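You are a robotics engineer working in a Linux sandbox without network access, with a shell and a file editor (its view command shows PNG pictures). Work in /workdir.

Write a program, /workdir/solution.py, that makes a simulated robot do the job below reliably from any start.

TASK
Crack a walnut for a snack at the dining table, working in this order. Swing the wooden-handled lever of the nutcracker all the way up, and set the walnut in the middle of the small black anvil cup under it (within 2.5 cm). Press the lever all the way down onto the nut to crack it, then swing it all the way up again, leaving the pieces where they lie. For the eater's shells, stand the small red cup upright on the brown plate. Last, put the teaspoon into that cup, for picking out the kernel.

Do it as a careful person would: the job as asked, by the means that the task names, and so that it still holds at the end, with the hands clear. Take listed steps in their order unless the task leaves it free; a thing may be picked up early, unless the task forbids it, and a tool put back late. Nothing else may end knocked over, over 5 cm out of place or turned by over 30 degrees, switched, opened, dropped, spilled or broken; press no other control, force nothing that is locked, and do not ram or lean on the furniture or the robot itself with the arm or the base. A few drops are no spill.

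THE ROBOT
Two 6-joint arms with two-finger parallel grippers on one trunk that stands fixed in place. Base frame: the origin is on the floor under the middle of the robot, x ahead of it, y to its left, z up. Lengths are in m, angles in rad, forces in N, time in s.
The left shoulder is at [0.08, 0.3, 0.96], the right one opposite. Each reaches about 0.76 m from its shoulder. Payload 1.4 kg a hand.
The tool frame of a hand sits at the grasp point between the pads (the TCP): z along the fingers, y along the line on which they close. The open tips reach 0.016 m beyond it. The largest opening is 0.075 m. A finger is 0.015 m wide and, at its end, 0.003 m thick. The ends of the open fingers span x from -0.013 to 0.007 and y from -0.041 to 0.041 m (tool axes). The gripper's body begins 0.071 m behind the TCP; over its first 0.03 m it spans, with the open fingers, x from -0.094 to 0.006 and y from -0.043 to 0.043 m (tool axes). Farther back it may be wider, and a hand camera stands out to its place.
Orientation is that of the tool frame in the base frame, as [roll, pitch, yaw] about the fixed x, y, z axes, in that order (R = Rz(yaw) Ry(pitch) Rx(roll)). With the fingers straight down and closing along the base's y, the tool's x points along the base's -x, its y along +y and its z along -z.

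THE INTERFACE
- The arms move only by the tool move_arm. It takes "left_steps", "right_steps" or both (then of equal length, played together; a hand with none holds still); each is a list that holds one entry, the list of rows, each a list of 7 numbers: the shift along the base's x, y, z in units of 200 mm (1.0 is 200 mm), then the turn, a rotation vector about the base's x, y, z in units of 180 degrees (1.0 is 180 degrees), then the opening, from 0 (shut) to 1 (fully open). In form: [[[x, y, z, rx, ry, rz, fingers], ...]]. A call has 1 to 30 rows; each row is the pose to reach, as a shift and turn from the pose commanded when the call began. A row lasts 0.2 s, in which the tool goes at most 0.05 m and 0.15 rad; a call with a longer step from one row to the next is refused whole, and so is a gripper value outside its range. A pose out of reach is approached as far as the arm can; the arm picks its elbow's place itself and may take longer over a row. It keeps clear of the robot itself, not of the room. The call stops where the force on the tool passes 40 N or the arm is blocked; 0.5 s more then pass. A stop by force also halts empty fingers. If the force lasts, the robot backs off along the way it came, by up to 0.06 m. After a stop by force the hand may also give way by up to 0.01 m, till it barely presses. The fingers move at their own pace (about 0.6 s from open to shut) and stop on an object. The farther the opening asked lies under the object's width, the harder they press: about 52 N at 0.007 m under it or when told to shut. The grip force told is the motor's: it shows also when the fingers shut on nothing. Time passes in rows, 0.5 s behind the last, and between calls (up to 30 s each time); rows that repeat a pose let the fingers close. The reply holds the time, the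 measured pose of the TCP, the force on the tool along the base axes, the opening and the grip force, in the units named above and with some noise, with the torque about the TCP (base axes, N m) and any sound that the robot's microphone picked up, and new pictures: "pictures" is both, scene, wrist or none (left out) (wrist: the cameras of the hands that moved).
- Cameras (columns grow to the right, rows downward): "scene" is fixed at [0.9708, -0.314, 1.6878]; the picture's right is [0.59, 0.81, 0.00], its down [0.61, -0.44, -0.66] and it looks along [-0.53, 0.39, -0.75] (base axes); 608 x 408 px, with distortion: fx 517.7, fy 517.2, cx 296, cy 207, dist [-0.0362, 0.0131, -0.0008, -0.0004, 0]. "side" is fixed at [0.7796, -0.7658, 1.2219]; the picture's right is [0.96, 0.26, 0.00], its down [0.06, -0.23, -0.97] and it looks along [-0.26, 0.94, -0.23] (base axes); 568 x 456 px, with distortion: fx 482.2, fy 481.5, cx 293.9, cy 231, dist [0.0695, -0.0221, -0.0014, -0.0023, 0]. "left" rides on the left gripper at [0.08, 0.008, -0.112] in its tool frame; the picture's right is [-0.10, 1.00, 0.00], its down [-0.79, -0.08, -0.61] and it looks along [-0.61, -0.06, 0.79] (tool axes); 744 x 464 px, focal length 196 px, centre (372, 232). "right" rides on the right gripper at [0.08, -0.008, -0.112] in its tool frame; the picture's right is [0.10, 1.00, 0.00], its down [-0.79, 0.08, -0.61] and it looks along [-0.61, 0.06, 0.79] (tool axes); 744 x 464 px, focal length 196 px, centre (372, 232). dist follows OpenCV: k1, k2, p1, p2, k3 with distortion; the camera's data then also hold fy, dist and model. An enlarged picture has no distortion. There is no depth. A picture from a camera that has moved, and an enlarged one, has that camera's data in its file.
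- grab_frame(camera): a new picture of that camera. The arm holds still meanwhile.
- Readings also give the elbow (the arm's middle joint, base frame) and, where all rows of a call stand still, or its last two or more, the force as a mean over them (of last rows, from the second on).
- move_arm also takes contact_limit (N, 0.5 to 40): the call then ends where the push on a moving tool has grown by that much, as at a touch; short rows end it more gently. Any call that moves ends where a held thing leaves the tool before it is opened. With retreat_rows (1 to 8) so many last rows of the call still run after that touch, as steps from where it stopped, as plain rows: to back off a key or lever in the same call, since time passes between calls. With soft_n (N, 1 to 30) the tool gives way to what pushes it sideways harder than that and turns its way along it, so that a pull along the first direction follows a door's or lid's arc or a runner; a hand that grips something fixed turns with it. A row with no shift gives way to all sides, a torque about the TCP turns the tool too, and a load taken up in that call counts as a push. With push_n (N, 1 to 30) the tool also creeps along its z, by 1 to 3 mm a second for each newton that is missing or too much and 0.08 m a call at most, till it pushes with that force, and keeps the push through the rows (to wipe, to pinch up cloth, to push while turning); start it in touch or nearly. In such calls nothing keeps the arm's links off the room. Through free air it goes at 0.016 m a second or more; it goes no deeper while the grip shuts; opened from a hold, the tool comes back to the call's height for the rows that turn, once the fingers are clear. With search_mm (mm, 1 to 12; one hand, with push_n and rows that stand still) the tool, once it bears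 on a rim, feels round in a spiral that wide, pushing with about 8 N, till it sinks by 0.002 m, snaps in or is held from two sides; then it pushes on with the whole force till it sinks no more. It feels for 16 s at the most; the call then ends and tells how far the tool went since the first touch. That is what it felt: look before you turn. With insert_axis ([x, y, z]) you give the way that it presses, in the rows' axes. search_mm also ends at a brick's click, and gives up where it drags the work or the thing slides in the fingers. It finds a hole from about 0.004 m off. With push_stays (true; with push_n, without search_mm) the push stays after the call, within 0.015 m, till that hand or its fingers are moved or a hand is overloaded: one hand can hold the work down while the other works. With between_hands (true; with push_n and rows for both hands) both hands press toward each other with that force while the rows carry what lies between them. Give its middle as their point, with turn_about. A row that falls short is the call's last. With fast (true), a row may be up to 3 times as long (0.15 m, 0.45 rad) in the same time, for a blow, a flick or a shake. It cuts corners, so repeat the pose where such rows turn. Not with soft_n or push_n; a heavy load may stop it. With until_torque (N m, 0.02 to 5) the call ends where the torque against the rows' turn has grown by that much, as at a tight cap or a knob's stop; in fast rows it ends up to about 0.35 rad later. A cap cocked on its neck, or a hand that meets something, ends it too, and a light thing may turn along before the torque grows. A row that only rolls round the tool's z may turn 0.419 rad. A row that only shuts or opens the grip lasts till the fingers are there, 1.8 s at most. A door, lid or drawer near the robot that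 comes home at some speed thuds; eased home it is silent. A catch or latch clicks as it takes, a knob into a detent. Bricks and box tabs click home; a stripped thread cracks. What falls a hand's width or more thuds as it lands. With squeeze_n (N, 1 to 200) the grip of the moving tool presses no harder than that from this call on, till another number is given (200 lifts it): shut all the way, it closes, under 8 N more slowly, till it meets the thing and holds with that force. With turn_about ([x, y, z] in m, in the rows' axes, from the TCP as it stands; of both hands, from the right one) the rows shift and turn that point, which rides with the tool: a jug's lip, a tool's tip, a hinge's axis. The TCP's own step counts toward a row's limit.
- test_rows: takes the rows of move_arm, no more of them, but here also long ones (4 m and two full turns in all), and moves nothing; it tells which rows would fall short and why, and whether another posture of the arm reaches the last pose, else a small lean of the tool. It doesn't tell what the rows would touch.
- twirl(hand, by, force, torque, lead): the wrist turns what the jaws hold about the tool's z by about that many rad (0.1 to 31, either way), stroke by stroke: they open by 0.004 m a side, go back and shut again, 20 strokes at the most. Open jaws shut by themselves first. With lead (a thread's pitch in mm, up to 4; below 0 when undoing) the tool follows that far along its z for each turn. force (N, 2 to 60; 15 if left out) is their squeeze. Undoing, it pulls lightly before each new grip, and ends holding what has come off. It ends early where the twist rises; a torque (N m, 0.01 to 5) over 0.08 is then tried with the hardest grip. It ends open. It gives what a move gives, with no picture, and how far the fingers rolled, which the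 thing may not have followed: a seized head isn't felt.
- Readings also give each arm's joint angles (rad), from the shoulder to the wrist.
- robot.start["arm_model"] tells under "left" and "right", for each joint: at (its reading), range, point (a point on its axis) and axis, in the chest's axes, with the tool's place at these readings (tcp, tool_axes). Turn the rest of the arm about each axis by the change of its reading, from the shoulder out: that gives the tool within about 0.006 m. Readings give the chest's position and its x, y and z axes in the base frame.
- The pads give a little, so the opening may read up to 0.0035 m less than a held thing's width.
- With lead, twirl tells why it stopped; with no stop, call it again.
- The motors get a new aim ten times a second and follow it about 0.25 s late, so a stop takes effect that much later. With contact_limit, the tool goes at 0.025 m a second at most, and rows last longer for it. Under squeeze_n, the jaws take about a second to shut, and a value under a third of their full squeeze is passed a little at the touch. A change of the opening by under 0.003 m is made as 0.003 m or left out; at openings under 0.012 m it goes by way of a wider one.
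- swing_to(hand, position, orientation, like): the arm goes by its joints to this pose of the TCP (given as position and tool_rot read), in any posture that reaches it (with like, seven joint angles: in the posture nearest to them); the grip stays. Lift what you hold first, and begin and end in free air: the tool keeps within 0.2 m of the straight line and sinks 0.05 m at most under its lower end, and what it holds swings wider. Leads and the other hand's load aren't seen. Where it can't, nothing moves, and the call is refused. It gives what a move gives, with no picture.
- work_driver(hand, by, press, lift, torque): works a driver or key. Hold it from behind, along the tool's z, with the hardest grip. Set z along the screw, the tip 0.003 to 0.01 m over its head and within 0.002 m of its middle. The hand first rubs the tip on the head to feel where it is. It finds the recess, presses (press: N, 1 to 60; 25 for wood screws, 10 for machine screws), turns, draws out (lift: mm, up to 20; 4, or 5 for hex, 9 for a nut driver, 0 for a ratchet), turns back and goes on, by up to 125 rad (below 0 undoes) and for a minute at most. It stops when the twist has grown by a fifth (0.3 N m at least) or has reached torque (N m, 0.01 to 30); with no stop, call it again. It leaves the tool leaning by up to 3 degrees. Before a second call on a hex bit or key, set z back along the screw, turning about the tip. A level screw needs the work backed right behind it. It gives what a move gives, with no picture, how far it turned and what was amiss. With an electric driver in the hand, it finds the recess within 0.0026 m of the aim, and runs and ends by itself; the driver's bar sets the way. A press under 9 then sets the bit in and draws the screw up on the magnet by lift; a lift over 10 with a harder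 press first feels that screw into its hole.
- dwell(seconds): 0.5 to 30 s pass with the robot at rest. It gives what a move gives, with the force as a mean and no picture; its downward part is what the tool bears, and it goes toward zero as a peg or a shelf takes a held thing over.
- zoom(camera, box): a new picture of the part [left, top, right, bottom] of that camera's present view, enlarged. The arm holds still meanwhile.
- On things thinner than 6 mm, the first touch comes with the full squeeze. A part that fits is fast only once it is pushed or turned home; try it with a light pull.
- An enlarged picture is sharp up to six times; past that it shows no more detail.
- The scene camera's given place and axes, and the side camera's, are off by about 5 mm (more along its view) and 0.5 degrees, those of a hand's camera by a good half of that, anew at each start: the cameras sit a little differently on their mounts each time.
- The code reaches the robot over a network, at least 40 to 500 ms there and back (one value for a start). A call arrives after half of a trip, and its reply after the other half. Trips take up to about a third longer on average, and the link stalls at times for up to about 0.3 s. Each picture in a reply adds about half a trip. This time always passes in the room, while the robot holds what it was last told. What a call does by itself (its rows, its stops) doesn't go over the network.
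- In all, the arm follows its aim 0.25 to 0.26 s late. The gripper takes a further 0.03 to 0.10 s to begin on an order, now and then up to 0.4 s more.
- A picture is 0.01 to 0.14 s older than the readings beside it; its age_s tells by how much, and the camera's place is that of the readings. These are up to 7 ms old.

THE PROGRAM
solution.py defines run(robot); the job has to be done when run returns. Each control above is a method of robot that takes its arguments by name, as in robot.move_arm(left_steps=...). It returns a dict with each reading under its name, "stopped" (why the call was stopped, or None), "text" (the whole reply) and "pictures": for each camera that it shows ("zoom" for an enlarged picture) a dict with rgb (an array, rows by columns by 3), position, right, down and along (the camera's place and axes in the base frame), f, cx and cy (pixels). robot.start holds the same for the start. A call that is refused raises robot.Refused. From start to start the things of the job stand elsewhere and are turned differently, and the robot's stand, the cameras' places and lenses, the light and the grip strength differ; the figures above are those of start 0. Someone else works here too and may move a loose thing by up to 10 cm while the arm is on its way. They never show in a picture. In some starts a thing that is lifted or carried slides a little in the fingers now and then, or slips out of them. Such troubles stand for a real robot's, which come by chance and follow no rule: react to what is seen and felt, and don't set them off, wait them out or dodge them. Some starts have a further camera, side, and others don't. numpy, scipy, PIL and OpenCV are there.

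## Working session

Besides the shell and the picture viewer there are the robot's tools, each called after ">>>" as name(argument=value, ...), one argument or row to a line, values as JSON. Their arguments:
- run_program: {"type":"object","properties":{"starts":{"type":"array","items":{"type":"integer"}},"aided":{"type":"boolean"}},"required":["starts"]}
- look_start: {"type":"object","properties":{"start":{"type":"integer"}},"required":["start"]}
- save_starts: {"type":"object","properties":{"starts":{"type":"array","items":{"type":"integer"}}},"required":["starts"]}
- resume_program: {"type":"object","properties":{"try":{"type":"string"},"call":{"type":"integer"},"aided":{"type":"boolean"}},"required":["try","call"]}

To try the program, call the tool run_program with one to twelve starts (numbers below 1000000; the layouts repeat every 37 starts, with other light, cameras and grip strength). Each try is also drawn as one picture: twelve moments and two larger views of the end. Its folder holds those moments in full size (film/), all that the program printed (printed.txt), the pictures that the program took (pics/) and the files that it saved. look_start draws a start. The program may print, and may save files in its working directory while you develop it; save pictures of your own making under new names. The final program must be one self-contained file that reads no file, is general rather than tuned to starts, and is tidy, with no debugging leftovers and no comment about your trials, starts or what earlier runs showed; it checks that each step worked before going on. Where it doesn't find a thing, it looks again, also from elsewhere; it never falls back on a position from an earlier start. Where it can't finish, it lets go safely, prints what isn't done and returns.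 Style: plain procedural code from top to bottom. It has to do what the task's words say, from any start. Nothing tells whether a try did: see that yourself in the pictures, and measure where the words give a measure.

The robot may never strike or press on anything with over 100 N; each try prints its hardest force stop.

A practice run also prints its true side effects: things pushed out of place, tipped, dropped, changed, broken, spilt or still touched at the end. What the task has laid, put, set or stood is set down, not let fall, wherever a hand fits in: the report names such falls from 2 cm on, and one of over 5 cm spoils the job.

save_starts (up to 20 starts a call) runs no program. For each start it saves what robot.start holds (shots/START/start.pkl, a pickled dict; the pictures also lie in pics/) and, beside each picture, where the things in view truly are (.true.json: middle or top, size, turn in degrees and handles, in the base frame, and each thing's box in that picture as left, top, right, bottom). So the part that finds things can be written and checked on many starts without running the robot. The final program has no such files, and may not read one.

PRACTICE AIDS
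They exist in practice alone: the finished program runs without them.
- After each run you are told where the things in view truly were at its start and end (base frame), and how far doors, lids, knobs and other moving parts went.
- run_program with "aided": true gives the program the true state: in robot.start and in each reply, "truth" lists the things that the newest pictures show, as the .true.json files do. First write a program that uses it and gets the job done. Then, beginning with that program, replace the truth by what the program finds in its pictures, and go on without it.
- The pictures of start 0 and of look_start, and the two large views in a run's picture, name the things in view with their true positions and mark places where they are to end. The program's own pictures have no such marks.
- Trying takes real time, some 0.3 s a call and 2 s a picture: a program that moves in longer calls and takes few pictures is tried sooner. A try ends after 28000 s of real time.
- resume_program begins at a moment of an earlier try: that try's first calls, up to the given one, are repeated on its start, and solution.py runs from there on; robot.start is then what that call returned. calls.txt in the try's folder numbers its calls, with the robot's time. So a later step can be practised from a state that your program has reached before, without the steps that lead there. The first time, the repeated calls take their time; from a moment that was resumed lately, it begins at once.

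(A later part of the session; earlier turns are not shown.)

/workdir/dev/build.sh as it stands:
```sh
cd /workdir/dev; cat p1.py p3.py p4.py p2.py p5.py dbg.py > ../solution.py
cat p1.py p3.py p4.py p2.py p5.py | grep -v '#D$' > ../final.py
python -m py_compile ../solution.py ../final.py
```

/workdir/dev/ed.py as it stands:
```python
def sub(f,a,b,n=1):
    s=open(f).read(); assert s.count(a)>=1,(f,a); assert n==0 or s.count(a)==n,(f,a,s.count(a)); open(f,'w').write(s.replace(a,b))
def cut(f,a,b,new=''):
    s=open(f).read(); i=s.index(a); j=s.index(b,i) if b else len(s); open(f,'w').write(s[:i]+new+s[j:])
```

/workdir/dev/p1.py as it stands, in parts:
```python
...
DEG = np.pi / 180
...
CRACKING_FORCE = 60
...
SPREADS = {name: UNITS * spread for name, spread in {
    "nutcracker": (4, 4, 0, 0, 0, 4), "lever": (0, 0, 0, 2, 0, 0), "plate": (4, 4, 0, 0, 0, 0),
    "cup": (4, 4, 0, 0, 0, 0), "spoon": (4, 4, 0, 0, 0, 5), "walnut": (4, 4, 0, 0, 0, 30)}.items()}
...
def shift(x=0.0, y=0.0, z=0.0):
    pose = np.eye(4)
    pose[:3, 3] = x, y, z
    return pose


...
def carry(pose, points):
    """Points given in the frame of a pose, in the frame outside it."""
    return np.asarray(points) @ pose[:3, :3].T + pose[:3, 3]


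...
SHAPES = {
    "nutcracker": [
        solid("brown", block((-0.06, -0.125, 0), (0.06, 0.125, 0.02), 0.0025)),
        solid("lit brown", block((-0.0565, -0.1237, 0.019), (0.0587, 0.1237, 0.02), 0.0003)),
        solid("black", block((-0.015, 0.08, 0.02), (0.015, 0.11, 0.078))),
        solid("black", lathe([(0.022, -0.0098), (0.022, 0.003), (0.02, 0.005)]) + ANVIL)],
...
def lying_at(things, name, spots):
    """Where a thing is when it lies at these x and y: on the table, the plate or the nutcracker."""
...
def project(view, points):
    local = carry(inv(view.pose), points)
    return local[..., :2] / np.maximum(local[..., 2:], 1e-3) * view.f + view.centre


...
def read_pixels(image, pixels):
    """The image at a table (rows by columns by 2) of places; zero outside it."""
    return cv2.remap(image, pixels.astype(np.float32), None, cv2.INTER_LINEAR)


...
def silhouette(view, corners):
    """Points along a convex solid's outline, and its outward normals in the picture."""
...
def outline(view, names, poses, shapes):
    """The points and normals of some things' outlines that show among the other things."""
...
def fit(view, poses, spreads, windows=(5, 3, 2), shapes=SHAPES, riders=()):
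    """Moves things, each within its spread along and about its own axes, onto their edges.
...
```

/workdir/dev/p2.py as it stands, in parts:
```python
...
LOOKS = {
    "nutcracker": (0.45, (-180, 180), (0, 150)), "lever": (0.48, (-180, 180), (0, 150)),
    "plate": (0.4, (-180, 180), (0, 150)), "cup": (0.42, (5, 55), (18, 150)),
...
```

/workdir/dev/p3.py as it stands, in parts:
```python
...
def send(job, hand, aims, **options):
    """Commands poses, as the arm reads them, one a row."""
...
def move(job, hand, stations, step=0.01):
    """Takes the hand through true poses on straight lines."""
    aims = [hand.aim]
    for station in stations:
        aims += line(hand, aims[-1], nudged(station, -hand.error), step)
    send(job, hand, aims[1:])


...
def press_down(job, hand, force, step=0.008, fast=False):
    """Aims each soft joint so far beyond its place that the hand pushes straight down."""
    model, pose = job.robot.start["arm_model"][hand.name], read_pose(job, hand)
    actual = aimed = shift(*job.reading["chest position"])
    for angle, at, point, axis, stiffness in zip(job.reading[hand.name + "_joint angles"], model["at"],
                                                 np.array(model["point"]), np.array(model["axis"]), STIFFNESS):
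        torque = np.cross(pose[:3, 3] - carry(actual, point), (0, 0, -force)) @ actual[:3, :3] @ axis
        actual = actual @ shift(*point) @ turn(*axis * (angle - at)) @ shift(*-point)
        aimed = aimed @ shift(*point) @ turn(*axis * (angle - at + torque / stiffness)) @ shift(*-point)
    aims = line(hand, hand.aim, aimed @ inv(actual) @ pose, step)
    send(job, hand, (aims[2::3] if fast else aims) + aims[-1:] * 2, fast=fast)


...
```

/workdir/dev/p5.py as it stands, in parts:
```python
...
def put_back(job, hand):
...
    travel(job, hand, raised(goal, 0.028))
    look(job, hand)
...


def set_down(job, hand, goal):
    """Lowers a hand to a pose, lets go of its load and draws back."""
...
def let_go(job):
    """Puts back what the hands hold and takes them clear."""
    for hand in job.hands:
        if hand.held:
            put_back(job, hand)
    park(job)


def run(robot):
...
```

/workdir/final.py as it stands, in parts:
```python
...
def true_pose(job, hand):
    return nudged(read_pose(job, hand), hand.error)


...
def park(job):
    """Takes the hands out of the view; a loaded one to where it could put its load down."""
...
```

```bash
cd /workdir; cat dev/p2.py dev/p5.py
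```

```text
# ------------------------------------------------------------- finding things

# The share of a thing's outline that has to lie on edges, and its range of hue and of chroma in Lab.
LOOKS = {
    "nutcracker": (0.45, (-180, 180), (0, 150)), "lever": (0.48, (-180, 180), (0, 150)),
    "plate": (0.4, (-180, 180), (0, 150)), "cup": (0.42, (5, 55), (18, 150)),
    "spoon": (0.68, (-180, 180), (0, 150)), "walnut": (0.45, (40, 81), (15, 58))}
SURELY_SEEN = 1.25  # times that share


def close_up(job, camera, wide, points, margin):
    """An enlarged part of a camera's wide view, round some points."""
    pixels, reach = project(wide, points), margin * pixels_per_metre(wide, points)[:, None]
    low = np.clip((pixels - reach).min(axis=0), 0, wide.size - 60)
    high = np.clip((pixels + reach).max(axis=0), low + 60, wide.size)
    view = make_view(job.robot.zoom(camera=camera, box=[int(edge) for edge in (*low, *high)])["pictures"]["zoom"])
    view.pose = wide.pose
    return view


def likeness(view, name, poses):
    """Fits a thing to a picture and tells how like it that is; from 1 on, it counts as seen."""
    least, hues, chromas = LOOKS[name]
    share, count = fit(view, poses, {name: SPREADS[name]})[name]
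    inside = []
    for part in SHAPES[name]:
        corners = carry(poses[name], part.corners)
        inside += [0.6 * silhouette(view, corners)[0] + 0.4 * corners.mean(axis=0)]
    inside = np.vstack(inside)
    if not count:
        return 0
    _, a, b = np.median(read_pixels(view.lab, project(view, inside)[None])[0], axis=0)
    coloured = hues[0] <= np.arctan2(b, a) / DEG <= hues[1] and chromas[0] < np.hypot(a, b) < chromas[1]
    view.note = (name, share, count, len(inside), _, np.arctan2(b, a) / DEG, np.hypot(a, b))  #D
    return coloured * share / least * min(1, count / (0.75 * len(inside)))


def likely_poses(view, name, others, area):
    """(likeness, pose) for the places and headings in an area where a thing best fits the edges."""
    middle = lying_at(others, name, area.mean(axis=0)[None])[0]
    pitch = 0.008 if name in ("nutcracker", "plate") else 0.004
    edges = edge_maps(view, 0.6 * pitch * min(pixels_per_metre(view, middle), 3000))
    grid = lying_at(others, name, np.mgrid[[slice(*span, pitch) for span in area.T]].reshape(2, -1).T)
    pixels = project(view, grid)
    free = np.all((pixels > 0) & (pixels < view.size), axis=1)
    for owner, pose in others.items():
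        for part in SHAPES[owner]:
            free &= ray_entry(part, carry(inv(pose), view.pose[:3, 3]), carry(inv(pose), grid)) > 0.995
    motions, found = np.tile(np.eye(4), (free.sum(), 1, 1)), []
    motions[:, :3, 3] = grid[free] - middle
    yaw_step = {"nutcracker": 5, "spoon": 5, "walnut": 120}.get(name, 360)
    for yaw in np.arange(0, 360, yaw_step) * DEG:
        pose = shift(*middle) @ turn(z=yaw)
        points, normals = map(np.vstack, zip(*[silhouette(view, carry(pose, part.corners)) for part in SHAPES[name]]))
        if len(points):
            scores = edge_scores(view, edges, points, normals, motions)
            found += [(scores[i], motions[i] @ pose) for i in np.argsort(-scores)[:150]]
    kept = []
    for _, pose in sorted(found, key=first, reverse=True):
        if len(kept) < 6 and not any(
                norm(pose[:3, 3] - other[:3, 3]) < 0.02
                and (yaw_step > 5 or pose[:3, 0] @ other[:3, 0] > 0) for other in kept):
            kept.append(pose)
    trials = [{**others, name: pose} for pose in kept]
    return [(likeness(view, name, poses), poses[name]) for poses in trials]


def sight(job, camera, wide, name, others, candidates):
    """A thing's likeness in a close-up near one of some poses, and the other things with it added."""
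    view = close_up(job, camera, wide, np.vstack([corners_of(name, pose) for pose in candidates]), 0.06)
    trials = [{**others, name: pose} for pose in candidates]
    _, poses = max([(likeness(view, name, poses), poses) for poses in trials], key=first)
    align(view, poses, name, 2 * SPREADS[name], [name])
    merit = likeness(view, name, poses)
    dbg('sight', camera, getattr(view, 'note', name), poses[name][:3, 3] * 1e3, lever_angle(poses) / DEG if name == 'lever' else heading(poses[name]) / DEG, '' if merit >= 1 else 'NO'); dbg_view(job, view, poses)  #D
    if merit >= 1 and name == "nutcracker":
        levers = [lever_pose(poses[name], angle) for angle in np.linspace(LEVER_DOWN, LEVER_UP, 35)]
        lever_merit, poses = sight(job, camera, wide, "lever", poses, levers)
        merit = min(merit, lever_merit)
    return merit, poses


def search(job, camera, wide, name):
    """The best sight of a thing: where it last was, else in the whole work area, else in parts of it."""
    others = {other: pose for other, pose in job.things.items()
              if other != name and (other, name) != ("lever", "nutcracker")}
    best = sight(job, camera, wide, name, others, [job.things[name]]) if name in job.things else (0, None)
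    enough = 1 if best[0] >= 1 and name != job.missed else SURELY_SEEN
    for counts in ((1, 1), (2, 4)):
        if best[0] >= enough:
            break
        size, found = (WORK_AREA[1] - WORK_AREA[0]) / counts, []
        for tile in np.ndindex(counts):
            area = WORK_AREA[0] + size * [tile, np.add(tile, 1)]
            corners = [(x, y, TABLE_Z) for x, y in itertools.product(*area.T)]
            found += likely_poses(close_up(job, camera, wide, corners, 0.07), name, others, area)
        for merit, pose in sorted(found, key=first, reverse=True)[:3]:
            if merit > 0.6 and best[0] < enough:
                best = max(best, sight(job, camera, wide, name, others, [pose]), key=first)
    return best


def wide_views(job):
    """The scene camera's view, then those of the free hands from above the table."""
    yield "scene", make_view(job.robot.start["pictures"]["scene"])
    for hand in job.hands:
        if not hand.held:
            hand.opening = FULL_OPEN
            travel(job, hand, shift(0.33, 0.1 + 0.2 * hand.side, 1.0) @ tool_turn(0, 25 * DEG))
            yield hand.name, look(job, hand)


def find(job, name):
    """Notes where a thing is, going by the first camera that shows it."""
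    for camera, wide in wide_views(job):
        merit, things = search(job, camera, wide, name)
        if merit >= 1:
            job.things = things
            job.first_seen.setdefault(name, things[name][:2, 3])
            return
    raise Setback("the %s is nowhere to be seen" % name)


def survey(job):
    """Finds all things that are not in a hand, under the lever or in pieces."""
    for name in ("nutcracker", "plate", "cup", "spoon", "walnut"):
        park(job)
        if name in [hand.held for hand in job.hands]:
            continue
        if name == "walnut" and (job.cracked or in_place(job, name) and not lever_is_up(job)):
            continue
        find(job, name)
    job.missed = None
    park(job)
    dbg_truth('lever', *NAMES)  #D


def lever_is_up(job):
    return "lever" in job.things and lever_angle(job.things) < LEVER_UP + 3.5 * DEG


def lever_is_home(job):
    """Whether the lever is lower than a whole nut would let it be."""
    return lever_angle(job.things) > LEVER_DOWN - 2.2 * DEG


def in_place(job, name):
    """Whether a thing was last seen where it belongs."""
    base = HANDLING[name].base
    if name not in job.things or base not in job.things:
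        return False
    point, spot, leeway = {
        "walnut": ((0, 0, 0), np.add(ANVIL, (0, 0, WALNUT_HEIGHT)), 0.016),
        "cup": ((0, 0, 0), (0, 0, PLATE_FLOOR), 0.025),
        "spoon": (SPOON_TIP, (0, 0, CUP_FLOOR), 0.045)}[name]
    off = carry(inv(job.things[base]) @ job.things[name], point) - spot
    return norm(off[:2]) < leeway and abs(off[2]) < 0.015


# ------------------------------------------------------------------ the steps

def take(job, name):
    """Picks a thing up and gives the hand that holds it."""
    handling = HANDLING[name]
    hand, tool, _ = choose_grip(job, name, job.hands)
    hand.opening = FULL_OPEN
    travel(job, hand, raised(job.things[name] @ tool, 0.075))
    look(job, hand, name)
    hand, tool, hand.spot = choose_grip(job, name, [hand])
    hand.opening = handling.opening
    before = job.things[name]
    travel(job, hand, raised(before @ tool, handling.approach))
    look(job, hand, name)
    if name == "walnut":  # too round for its heading to be worth turning the hand again
        job.things[name] = shift(*job.things[name][:3, 3]) @ turn(z=heading(before))
    goal = job.things[name] @ tool
    settle(job, hand, raised(goal, handling.approach - 0.008), 0.003)
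    dbg_truth(name); dbg('   EST', name, job.things[name][:3, 3] * 1e3, heading(job.things[name]) / DEG)  #D
    try:
        settle(job, hand, raised(goal, 0.001))
        if handling.bear_down:
            press_down(job, hand, handling.bear_down)
        dbg_pic(job, hand)  #D
        set_fingers(job, hand, 0, handling.squeeze)
        if not handling.thinnest < width(job, hand) < handling.thickest:
            set_fingers(job, hand, handling.opening)
            raise Setback("the fingers missed the %s" % name)
        hand.held, hand.grip = name, inv(tool)
        del job.things[name]
        dbg('  took', difference(goal, true_pose(job, hand)) / UNITS); dbg_pic(job, hand); dbg_truth(name)  #D
    finally:
        move(job, hand, [raised(goal, 0.028 if hand.held else 0.06)])
    return hand


def put(job, hand):
    """Carries a hand's load over its place, looks until both stay as seen, and sets it down."""
    name, place = hand.held, None
    handling = HANDLING[name]
    drawn_back = shift(x=-0.02 if name == "spoon" else 0)
    for stand_off in (handling.stand_off, 0, 0, 0, 0):
        if place is None or place_risk(job, hand, name, hand.grip, place) == np.inf:
            _, place = choose_place(job, hand, name, hand.grip)
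            dbg('  place', _)  #D
        if place is None:
            break
        aimed = job.things[handling.base] @ place
        travel(job, hand, backed_off(raised(aimed @ drawn_back @ inv(hand.grip), handling.hover), stand_off))
        aimed = aimed @ inv(hand.grip)
        look(job, hand, handling.base)
        goal = job.things[handling.base] @ place @ inv(hand.grip)
        dbg_rel(job, hand, name, handling.base)  #D
        dbg('  risk', place_risk(job, hand, name, hand.grip, place), Rotation.from_matrix(place[:3, :3]).as_euler('xyz') / DEG, posture(hand, goal)[0] / DEG, difference(aimed, goal) / UNITS)  #D
        steady = not stand_off and norm(difference(aimed, goal) / UNITS) < 14
        if steady and place_risk(job, hand, name, hand.grip, place) < np.inf:
            set_down(job, hand, goal)
            return
    put_back(job, hand)
    raise Setback("the %s cannot be brought to its place in this grip" % name)


def put_back(job, hand):
    goal = hand.spot @ inv(hand.grip)
    travel(job, hand, raised(goal, 0.028))
    look(job, hand)
    set_down(job, hand, hand.spot @ inv(hand.grip))


def set_down(job, hand, goal):
    """Lowers a hand to a pose, lets go of its load and draws back."""
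    name, pose = hand.held, goal @ hand.grip
    handling = HANDLING[name]
    settle(job, hand, raised(goal, 0.012), 0.003)
    settle(job, hand, goal)
    dbg_pic(job, hand); dbg_rel(job, hand, name, handling.base)  #D
    hand.held, job.things[name] = None, pose
    if name == "spoon" and in_place(job, name):
        job.things[name] = shift(*job.things["cup"][:3, 3]) @ leaning_spoon(heading(pose), 31 * DEG, 0)
    else:
        job.things[name] = shift(*pose[:3, 3]) @ turn(z=heading(pose))
    set_fingers(job, hand, width(job, hand) + handling.release)
    dbg_pic(job, hand); dbg_truth(name)  #D
    move(job, hand, [raised(goal, 0.01), raised(backed_off(goal, 0.04), 0.025)])


def face_handle(job, hand, hold, opening):
    """Brings the fingertips up to the lever's handle and gives the hand's pose round it."""
    for distance, hand.opening in ((0.076, FULL_OPEN), (0.042, opening)):
        travel(job, hand, backed_off(on_handle(job, hold, lever_angle(job.things)), distance))
        look(job, hand, "lever")
    goal = on_handle(job, hold, lever_angle(job.things))
    dbg('   EST lever', lever_angle(job.things) / DEG); dbg_truth('lever')  #D
    settle(job, hand, backed_off(goal, 0.034), 0.0025)
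    return goal


def check_handle(job, hand):
    if not 0.018 < width(job, hand) < 0.028:
        raise Setback("the lever's handle is not in the fingers")


def leave_handle(job, hand, distance):
    set_fingers(job, hand, ROUND_HANDLE)
    move(job, hand, [backed_off(true_pose(job, hand), distance)])


def swing_lever(job, end, beyond):
    """Leads the lever, in a light grip, a little beyond an angle and lets it go there."""
    hand, hold = choose_lever_hold(job, 38, LEVER_UP)
    goal = face_handle(job, hand, hold, ROUND_HANDLE)
    try:
        settle(job, hand, raised(goal, 0.003), 0.003)
        set_fingers(job, hand, 0, 7)
        check_handle(job, hand)
        angles = [*np.linspace(lever_angle(job.things), end + beyond, 27), end + beyond, end]
        move(job, hand, [on_handle(job, hold, angle) for angle in angles], 0.02)
        dbg('swung', job.reading[hand.name + '_wrist_force'], width(job, hand) * 1e3); dbg_truth('lever', 'nutcracker')  #D
        check_handle(job, hand)
    finally:
        _, ahead, up = carry(inv(job.things["nutcracker"]), true_pose(job, hand)[:3, 3]) - PIVOT
        job.things["lever"] = lever_pose(job.things["nutcracker"], np.arctan2(-up, -ahead))
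        leave_handle(job, hand, 0.07)


def press_lever(job):
    """Bears on the handle with the fingertips astride it, and sees whether the lever then sinks home."""
    hand, hold = choose_lever_hold(job, 10, LEVER_LEVEL)
    goal = face_handle(job, hand, hold, ASTRIDE_HANDLE)
    if lever_is_home(job) and not job.presses:
        del job.things["walnut"]
        raise Setback("the walnut is no longer under the lever")
    astride = backed_off(goal, 0.025)
    try:
        move(job, hand, [backed_off(astride, -0.015)])
        for force in (8, 16, 28):
            press_down(job, hand, force)
            dbg('press', force, difference(astride, true_pose(job, hand))[:3] * 1e3, job.reading.get(hand.name + '_mean force'), width(job, hand) * 1e3, _J[0] and _J[0].truth.get('nutcracker lever', {}).get('now'))  #D
            if norm(difference(astride, true_pose(job, hand))[:3]) > 0.018 + 0.0012 * force:
                raise Setback("the lever does not bear the hand")
        job.presses += 1
        with suppress(Setback):  # the robot's own force stop ends this push
            press_down(job, hand, CRACKING_FORCE, 0.048, fast=job.presses > 1)
    finally:
        move(job, hand, [astride])
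        leave_handle(job, hand, 0.04)
    job.reading = job.robot.dwell(seconds=2)
    job.things["lever"] = lever_pose(job.things["nutcracker"], (lever_angle(job.things) + LEVER_DOWN) / 2)
    look(job, hand, "lever")
    job.cracked = lever_is_home(job)
    dbg('cracked', job.cracked, lever_angle(job.things) / DEG); dbg_truth('lever')  #D
    if job.cracked:
        del job.things["walnut"]


def open_steps(job):
    """What is still to do, in order, going by what was last seen and felt."""
    nut_in = job.cracked or in_place(job, "walnut")
    return [step for step, done in (
        ("raise the lever", nut_in or lever_is_up(job)),
        ("place the walnut", nut_in),
        ("crack the walnut", job.cracked),
        ("raise the lever", job.cracked and lever_is_up(job)),
        ("place the cup", in_place(job, "cup")),
        ("place the spoon", in_place(job, "spoon"))) if not done]


def do_step(job, step):
    action, _, name = step.split()
    dbg('=====', step)  #D
    if action == "raise":
        swing_lever(job, LEVER_UP, -3 * DEG)
    elif action == "crack" and lever_angle(job.things) < -12 * DEG:
        swing_lever(job, 3 * DEG, 2 * DEG)
    elif action == "crack":
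        press_lever(job)
    else:
        holders = [hand for hand in job.hands if hand.held == name]
        put(job, holders[0] if holders else take(job, name))


def new_job(robot):
    job = SimpleNamespace(robot=robot, reading=robot.start, things={}, first_seen={}, missed=None,
                          hands=[], presses=0, cracked=False)
    for name, side in zip(HANDS, (1, -1)):
        hand = SimpleNamespace(name=name, side=side, error=np.zeros(6), mount_error=np.eye(4),
                               mount_known=False, opening=FULL_OPEN, held=None, grip=None, spot=None)
        hand.aim = read_pose(job, hand)
        job.hands.append(hand)
    return job


def let_go(job):
    """Puts back what the hands hold and takes them clear."""
    for hand in job.hands:
        if hand.held:
            put_back(job, hand)
    park(job)


def run(robot):
    robot = Logged(robot); _J[0] = robot  #D
    job = new_job(robot)
    setbacks = []
    for _ in range(ROUNDS):
        try:
            survey(job)
            if not open_steps(job):
                print("The job is done.")
                dbg_end(job)  #D
                return
            do_step(job, open_steps(job)[0])
        except (Setback, robot.Refused) as trouble:
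            print("Setback:", trouble)
            dbg('SETBACK', trouble)  #D
            setbacks.append(str(trouble))
            if setbacks.count(str(trouble)) > 5:
                break
    try:
        let_go(job)
    except (Setback, robot.Refused) as trouble:
        print("The hands may not be clear:", trouble)
    print("Not done:", ", ".join(open_steps(job)) or "the last check")
```

```bash
cd /workdir/dev; cat ed.py; cat dbg.py; cat tr.py | head -40
```

```text
def sub(f,a,b,n=1):
    s=open(f).read(); assert s.count(a)>=1,(f,a); assert n==0 or s.count(a)==n,(f,a,s.count(a)); open(f,'w').write(s.replace(a,b))
def cut(f,a,b,new=''):
    s=open(f).read(); i=s.index(a); j=s.index(b,i) if b else len(s); open(f,'w').write(s[:i]+new+s[j:])
import os as _os, sys as _sys, time as _time
_sys.path.insert(0,'/workdir/dev')
from logrobot import Logged
_J=[None]; _F=[None]; _T0=_time.time()
NAMES={'nutcracker':'lever nutcracker','plate':'nut dish','cup':'custard cup','walnut':'walnut','spoon':'teaspoon'}
def _fmt(a):
    if isinstance(a,np.ndarray): return '['+' '.join('%.1f'%x for x in a.ravel())+']'
    if isinstance(a,dict): return ' '.join('%s:%s'%(k[:3],_fmt(v)) for k,v in a.items() if not(isinstance(v,tuple) and v[1]==0))
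    if isinstance(a,(tuple,list)): return '('+','.join(_fmt(x) for x in a)+')'
    if isinstance(a,(float,np.floating)): return '%.3g'%a
    return str(a)
def dbg(*a,level=1):
    s=' '.join(_fmt(x) for x in a)
    if _J[0] is None:
        if level<2: print(s)
        return
    if _F[0] is None: _F[0]=open('dbg.txt','w')
    _F[0].write('%s%d %s\n'%('~' if level>1 else '',_J[0].n,s)); _F[0].flush()
def draw(view,poses,shapes=None):
    im=(cv2.cvtColor(view.lab,cv2.COLOR_Lab2BGR)*255).clip(0,255).astype(np.uint8)
    for n in poses:
        for u in project(view,outline(view,[n],poses,shapes or SHAPES)[0]): cv2.circle(im,tuple(np.round(u*8).astype(int).tolist()),6,(0,255,0),-1,shift=3)
    return im
def dbg_view(job,view,poses,shapes=None):
    if _J[0] is None: return
    _os.makedirs('fit',exist_ok=True); cv2.imwrite('fit/%03d.jpg'%_J[0].n,draw(view,poses,shapes))
def truth_things(T):
    out={}
    for n,k in NAMES.items():
        if k in T: out[n]=shift(*T[k]['centre'][:2],T[k]['centre'][2] if n=='walnut' else TABLE_Z)@turn(z=T[k]['yaw']*DEG)
    out['lever']=lever_pose(out['nutcracker'],T['nutcracker lever']['now']*DEG)
    return out
def dbg_truth(*names):
    if _J[0] is None: return
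    T=_J[0].truth
    for n in names:
        if n=='lever' and T: dbg('   TRUE lever',T['nutcracker lever']['now'])
        elif NAMES.get(n) in T: t=T[NAMES[n]]; dbg('   TRUE',n,np.array(t['centre'])*1e3,t['yaw'],t['tilt'])
import pickle as _pk, re as _re
def dbg_reply(job,hand):
    r=job.reading
    if r['stopped']: dbg('STOP',r['stopped'])
    extra=[l for l in r['text'].split('\n') if _re.search('sound|heard|thud|crack|click|short|reach',l)]
    if extra: dbg('TEXT',extra)
def dbg_state(job,hand,view,poses,target):
    if _J[0] is None: return
    with open('looks.pkl','ab') as f: _pk.dump(dict(n=_J[0].n,hand=dict(vars(hand)),things=dict(job.things),target=target,reading={k:v for k,v in job.reading.items() if k!='pictures'},truth=dict(_J[0].truth)),f)
PICS=False
def dbg_pic(job,hand): dbg_zoom(job,true_pose(job,hand)[:3,3])
def dbg_zoom(job,p):
    if _J[0] is None or not PICS: return
    c='side' if 'side' in job.robot.start['pictures'] else 'scene'
    v=make_view(job.robot.start['pictures'][c]); u=project(v,p); r=0.11*pixels_per_metre(v,p)
    lo,hi=np.clip(u-r,0,v.size),np.clip(u+r,0,v.size)
    if min(hi-lo)>20:
        im=job.robot.zoom(camera=c,box=[int(a) for a in (*lo,*hi)])['pictures']['zoom']['rgb']
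        _os.makedirs('near',exist_ok=True); cv2.imwrite('near/%03d.jpg'%_J[0].n,im[...,::-1])
def dbg_rel(job,hand,name,base):
    if _J[0] is None or not _J[0].truth: return
    T=_J[0].truth; mid={'cup':(0,0,.0225),'spoon':(0,0,.003),'walnut':(0,0,0)}[name]
    P=true_pose(job,hand)@hand.grip; e=carry(P,mid); t=np.array(T[NAMES[name]]['centre'])
    B=job.things[base]; TB=truth_things(T)[base]
    if base=='nutcracker': e,t=carry(inv(B),e)-ANVIL,carry(inv(TB),t)-ANVIL
    else: e,t=e-(*B[:2,3],TABLE_Z),t-TB[:3,3]
    dbg('   REL',name,'est',e*1e3,np.arccos(P[2,2])/DEG,heading(P)/DEG,'true',t*1e3,T[NAMES[name]]['tilt'],T[NAMES[name]]['yaw'])
def dbg_end(job):
    dbg('END',job.reading['time_s'],_time.time()-_T0,_time.process_time())
import sys; sys.path.insert(0,'/workdir/dev')
from logrobot import load
last={}
for i,(n,k,r) in enumerate(load(sys.argv[1])):
    if isinstance(r,dict):
        for t in r.get('truth') or []:
            if any(a in t['name'] for a in sys.argv[2:]):
                v=(t.get('centre'),t.get('yaw'),t.get('tilt'),t.get('now'))
                if last.get(t['name'])!=v: print(i,n,t['name'],v)
                last[t['name']]=v
```

```bash
cd /workdir; export OMP_NUM_THREADS=1 OPENBLAS_NUM_THREADS=1; python dev/st.py 027 028 2>&1 | tail -60; grep -h SETBACK runs/028_*/dbg.txt | sed 's/^[0-9. ]*//' | cut -c1-120 | sort | uniq -c | sort -rn
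```

```text
027_start40 plate 0.473 [661.8 170.1 760. ] [654. 224. 772.]
027_start40 plate 0.462 [661.7 169.9 760. ] [654. 224. 772.]
('cup', False, np.False_) 1 share [0.12 0.12 0.12 0.12 0.12] hue [76.2 76.2 76.2] chroma [42.6 42.6 42.6]
('cup', False, True) 26 share [0.68 0.69 0.8  0.85 0.89] hue [30.5 34.  35. ] chroma [23.3 28.  31.3]
('cup', True, np.False_) 14 share [0.12 0.18 0.25 0.3  0.3 ] hue [41.4  48.35 75.3 ] chroma [19.2 30.7 42.7]
('cup', True, True) 291 share [0.64 0.74 0.92 1.   1.  ] hue [24.  32.6 66.3] chroma [ 9.53 28.8  56.4 ]
('nutcracker', True, np.False_) 3 share [0.34 0.35 0.41 0.41 0.41]
('nutcracker', True, np.True_) 221 share [0.54 0.62 0.79 0.89 0.92]
('plate', True, np.False_) 2 share [0.46 0.46 0.47 0.47 0.47]
('plate', True, True) 240 share [0.47 0.52 0.93 1.   1.  ]
('spoon', False, np.False_) 1 share [0.22 0.22 0.22 0.22 0.22]
('spoon', False, np.True_) 2 share [0.9  0.9  0.93 0.96 0.96]
('spoon', True, np.False_) 84 share [0.04 0.24 0.49 0.69 0.7 ]
('spoon', True, np.True_) 211 share [0.68 0.88 0.96 0.99 0.99]
('walnut', True, np.False_) 1 share [0.28 0.28 0.28 0.28 0.28] hue [50. 50. 50.] chroma [15.6 15.6 15.6]
('walnut', True, True) 85 share [0.5  0.63 0.76 0.94 1.  ] hue [61.7 66.6 74.9] chroma [25.8 31.7 46.6]
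      4 SETBACK stopped in row 1 (right hand): the held thing left the tool; the commanded pose is now the measured one
      1 SETBACK the spoon slipped out
      1 SETBACK the spoon is not where it was seen before
      1 SETBACK the spoon cannot be brought to its place in this grip
      1 SETBACK the right hand met something on its way
      1 SETBACK the cup is not where it was seen before
      1 SETBACK stopped in row 8 (right hand): the held thing left the tool; the commanded pose is now the measured one
      1 SETBACK stopped in row 2 (right hand): the held thing left the tool; the commanded pose is now the measured one
      1 SETBACK stopped in row 1 (left hand): the held thing left the tool; the commanded pose is now the measured one
```

```bash
cd /workdir/dev; cat > /tmp/e1.py <<'EOF'
import sys; sys.path.insert(0,'/workdir/dev')
from ed import *
sub('p3.py','''    """Aims each soft joint so far beyond its place that the hand pushes straight down."""
''','''    """Aims each soft joint so far beyond its place that the hand pushes straight down, till any stop."""
''')
sub('p3.py','''    send(job, hand, (aims[2::3] if fast else aims) + aims[-1:] * 2, fast=fast)
''','''    with suppress(Setback):
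        send(job, hand, (aims[2::3] if fast else aims) + aims[-1:] * 2, fast=fast)
''')
sub('p5.py','''        with suppress(Setback):  # the robot's own force stop ends this push
            press_down(job, hand, CRACKING_FORCE, 0.048, fast=job.presses > 1)
    finally:
        move(job, hand, [astride])
''','''        press_down(job, hand, CRACKING_FORCE, 0.048, fast=job.presses > 1)
    finally:
        with suppress(Setback):  # the robot stops when the handle leaves the fingertips
            move(job, hand, [astride])
''')
cut('p2.py',"# The share of a thing's outline","SURELY_SEEN",'''# The share of a thing's outline that has to lie on edges for it to count as seen.
LEAST_SHARE = {"nutcracker": 0.45, "lever": 0.48, "plate": 0.4, "cup": 0.48, "spoon": 0.68, "walnut": 0.45}
''')
sub('p2.py','''SURELY_SEEN = 1.25  # times that share
''','''SURELY_SEEN = 1.25  # times that share
# The least and the most hue (degrees) and chroma, in Lab, of things with a plain round outline.
COLOURS = {"cup": ((0, 6), (75, 150)), "walnut": ((40, 15), (81, 58))}
''')
cut('p2.py','''    least, hues, chromas = LOOKS[name]
''','''

def likely_poses''','''    share, count = fit(view, poses, {name: SPREADS[name]})[name]
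    if not count:
        return 0
    parts = [carry(poses[name], part.corners) for part in SHAPES[name]]
    inside = np.vstack([0.6 * silhouette(view, corners)[0] + 0.4 * corners.mean(axis=0) for corners in parts])
    _, a, b = np.median(read_pixels(view.lab, project(view, inside)[None])[0], axis=0)
    colour = np.array([np.arctan2(b, a) / DEG, np.hypot(a, b)])
    view.note = (name, share, count, len(inside), _, *colour)  #D
    if name in COLOURS and np.any(colour != colour.clip(*COLOURS[name])):
        return 0
    return share / LEAST_SHARE[name] * min(1, count / (0.75 * len(inside)))
''')
EOF
python /tmp/e1.py && sh build.sh; grep -n "sight scene (cup" ../runs/028_start53/dbg.txt | head -30; grep -n "sight.*cup" ../runs/028_start53/dbg.txt | awk '{print $3,$4}' | sort | uniq -c | sort -rn | head
```

```text
6:9 sight scene (cup,0.95,182,182,25.9,26,16.5) [470.3 296.3 760.0] -5.57e-12 NO
7:10 sight scene (cup,0.954,182,182,25.9,25.6,16.4) [470.4 296.4 760.0] -2.77e-13 NO
8:19 sight scene (cup,0.936,182,182,25.9,25.2,16.5) [470.4 296.3 760.0] -9.95e-13 NO
49:51 sight scene (cup,0.955,182,182,26,25.8,16.5) [470.4 296.3 760.0] 6.82e-14 NO
50:53 sight scene (cup,0.944,182,182,25.5,25.4,16.4) [470.4 296.3 760.0] -5.1e-12 NO
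51:54 sight scene (cup,0.945,182,182,26.1,26.3,16.2) [470.3 296.4 760.0] -1.13e-12 NO
52:63 sight scene (cup,0.955,182,182,25.9,25,16.5) [470.4 296.3 760.0] -8.36e-12 NO
53:64 sight scene (cup,0.937,182,182,26,26.4,16.4) [470.4 296.4 760.0] 2.25e-13 NO
90:88 sight scene (cup,0.954,182,182,25.9,25.5,16.1) [470.4 296.3 760.0] 5.38e-12 NO
91:90 sight scene (cup,0.961,182,182,25.5,26.2,16.5) [470.4 296.3 760.0] -1.38e-12 NO
92:99 sight scene (cup,0.949,182,182,25.5,25.9,16.2) [470.4 296.3 760.0] -6.33e-12 NO
128:122 sight scene (cup,0.948,182,182,25.9,25.3,16.4) [470.4 296.3 760.0] 8.62e-12 NO
129:124 sight scene (cup,0.942,182,182,25.2,24.7,16.6) [470.4 296.3 760.0] -3.28e-12 NO
130:125 sight scene (cup,0.949,182,182,25.5,26.1,16.3) [470.3 296.3 760.0] -1.92e-12 NO
131:134 sight scene (cup,0.945,182,182,25.6,25.1,16.7) [470.4 296.2 760.0] -2.86e-12 NO
167:157 sight scene (cup,0.951,182,182,25.6,24.1,16.4) [470.4 296.3 760.0] 1.31e-11 NO
168:159 sight scene (cup,0.942,182,182,25.2,24.9,16.6) [470.4 296.4 760.0] -3.87e-12 NO
169:160 sight scene (cup,0.956,182,182,26,25.8,16.4) [470.4 296.4 760.0] -3.33e-12 NO
170:169 sight scene (cup,0.944,182,182,25.8,25.3,16.5) [470.4 296.3 760.0] -2.23e-13 NO
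206:192 sight scene (cup,0.944,182,182,25.8,25.3,16.5) [470.4 296.4 760.0] 1.39e-11 NO
207:194 sight scene (cup,0.955,182,182,26,24.2,16.8) [470.3 296.3 760.0] -5.77e-12 NO
208:195 sight scene (cup,0.951,182,182,25.3,25.9,16.4) [470.4 296.3 760.0] -1.61e-12 NO
209:204 sight scene (cup,0.939,182,182,25.6,25.4,16.4) [470.4 296.4 760.0] 4.88e-13 NO
210:205 sight scene (cup,0.955,182,182,25.6,24.3,16.5) [470.4 296.3 760.0] -6.02e-12 NO
246:228 sight scene (cup,0.959,182,182,25.7,26,16.2) [470.4 296.3 760.0] 2.11e-11 NO
247:230 sight scene (cup,0.935,182,182,25.8,25.6,16.4) [470.3 296.4 760.0] 1.17e-12 NO
248:239 sight scene (cup,0.954,182,182,25.8,25,16.5) [470.4 296.3 760.0] -6.29e-12 NO
284:262 sight scene (cup,0.955,182,182,25.8,25.3,16.1) [470.4 296.3 760.0] 1.96e-11 NO
285:264 sight scene (cup,0.951,182,182,25.9,25.6,16.7) [470.4 296.3 760.0] -4.69e-12 NO
286:265 sight scene (cup,0.948,182,182,25.4,25.6,16.3) [470.4 296.3 760.0] 1.94e-12 NO
      2 scene (cup,0.944,182,182,25.8,25.3,16.5)
      1 scene (cup,1,181,181,46.6,32.2,12.3)
      1 scene (cup,1,181,181,46.4,33,12.1)
      1 scene (cup,1,181,181,46.3,31.8,12.1)
      1 scene (cup,0.994,181,181,46.3,32,12.1)
      1 scene (cup,0.993,181,181,46.5,31.8,12.2)
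      1 scene (cup,0.993,181,181,46.5,31.3,12.1)
      1 scene (cup,0.989,177,181,19.9,34.3,9.87)
      1 scene (cup,0.983,177,181,19.5,32,9.93)
      1 scene (cup,0.983,177,181,19,34.3,9.53)
```

```bash
cd /workdir/dev; cat > /tmp/e2.py <<'EOF'
import sys; sys.path.insert(0,'/workdir/dev')
from ed import *
cut('p5.py','def let_go(job):','def run(robot):','''def let_go(job):
    """Puts back what the hands hold, or else down where they are, and takes them clear."""
    for hand in job.hands:
        if hand.held:
            with suppress(Setback):
                put_back(job, hand)
        if hand.held:
            below = lying_at(job.things, hand.held, (true_pose(job, hand) @ hand.grip)[None, :2, 3])[0]
            set_down(job, hand, shift(*below - hand.spot[:3, 3]) @ hand.spot @ inv(hand.grip))
    park(job)


''')
EOF
python /tmp/e2.py && sh build.sh
```

```text
(no output)
```

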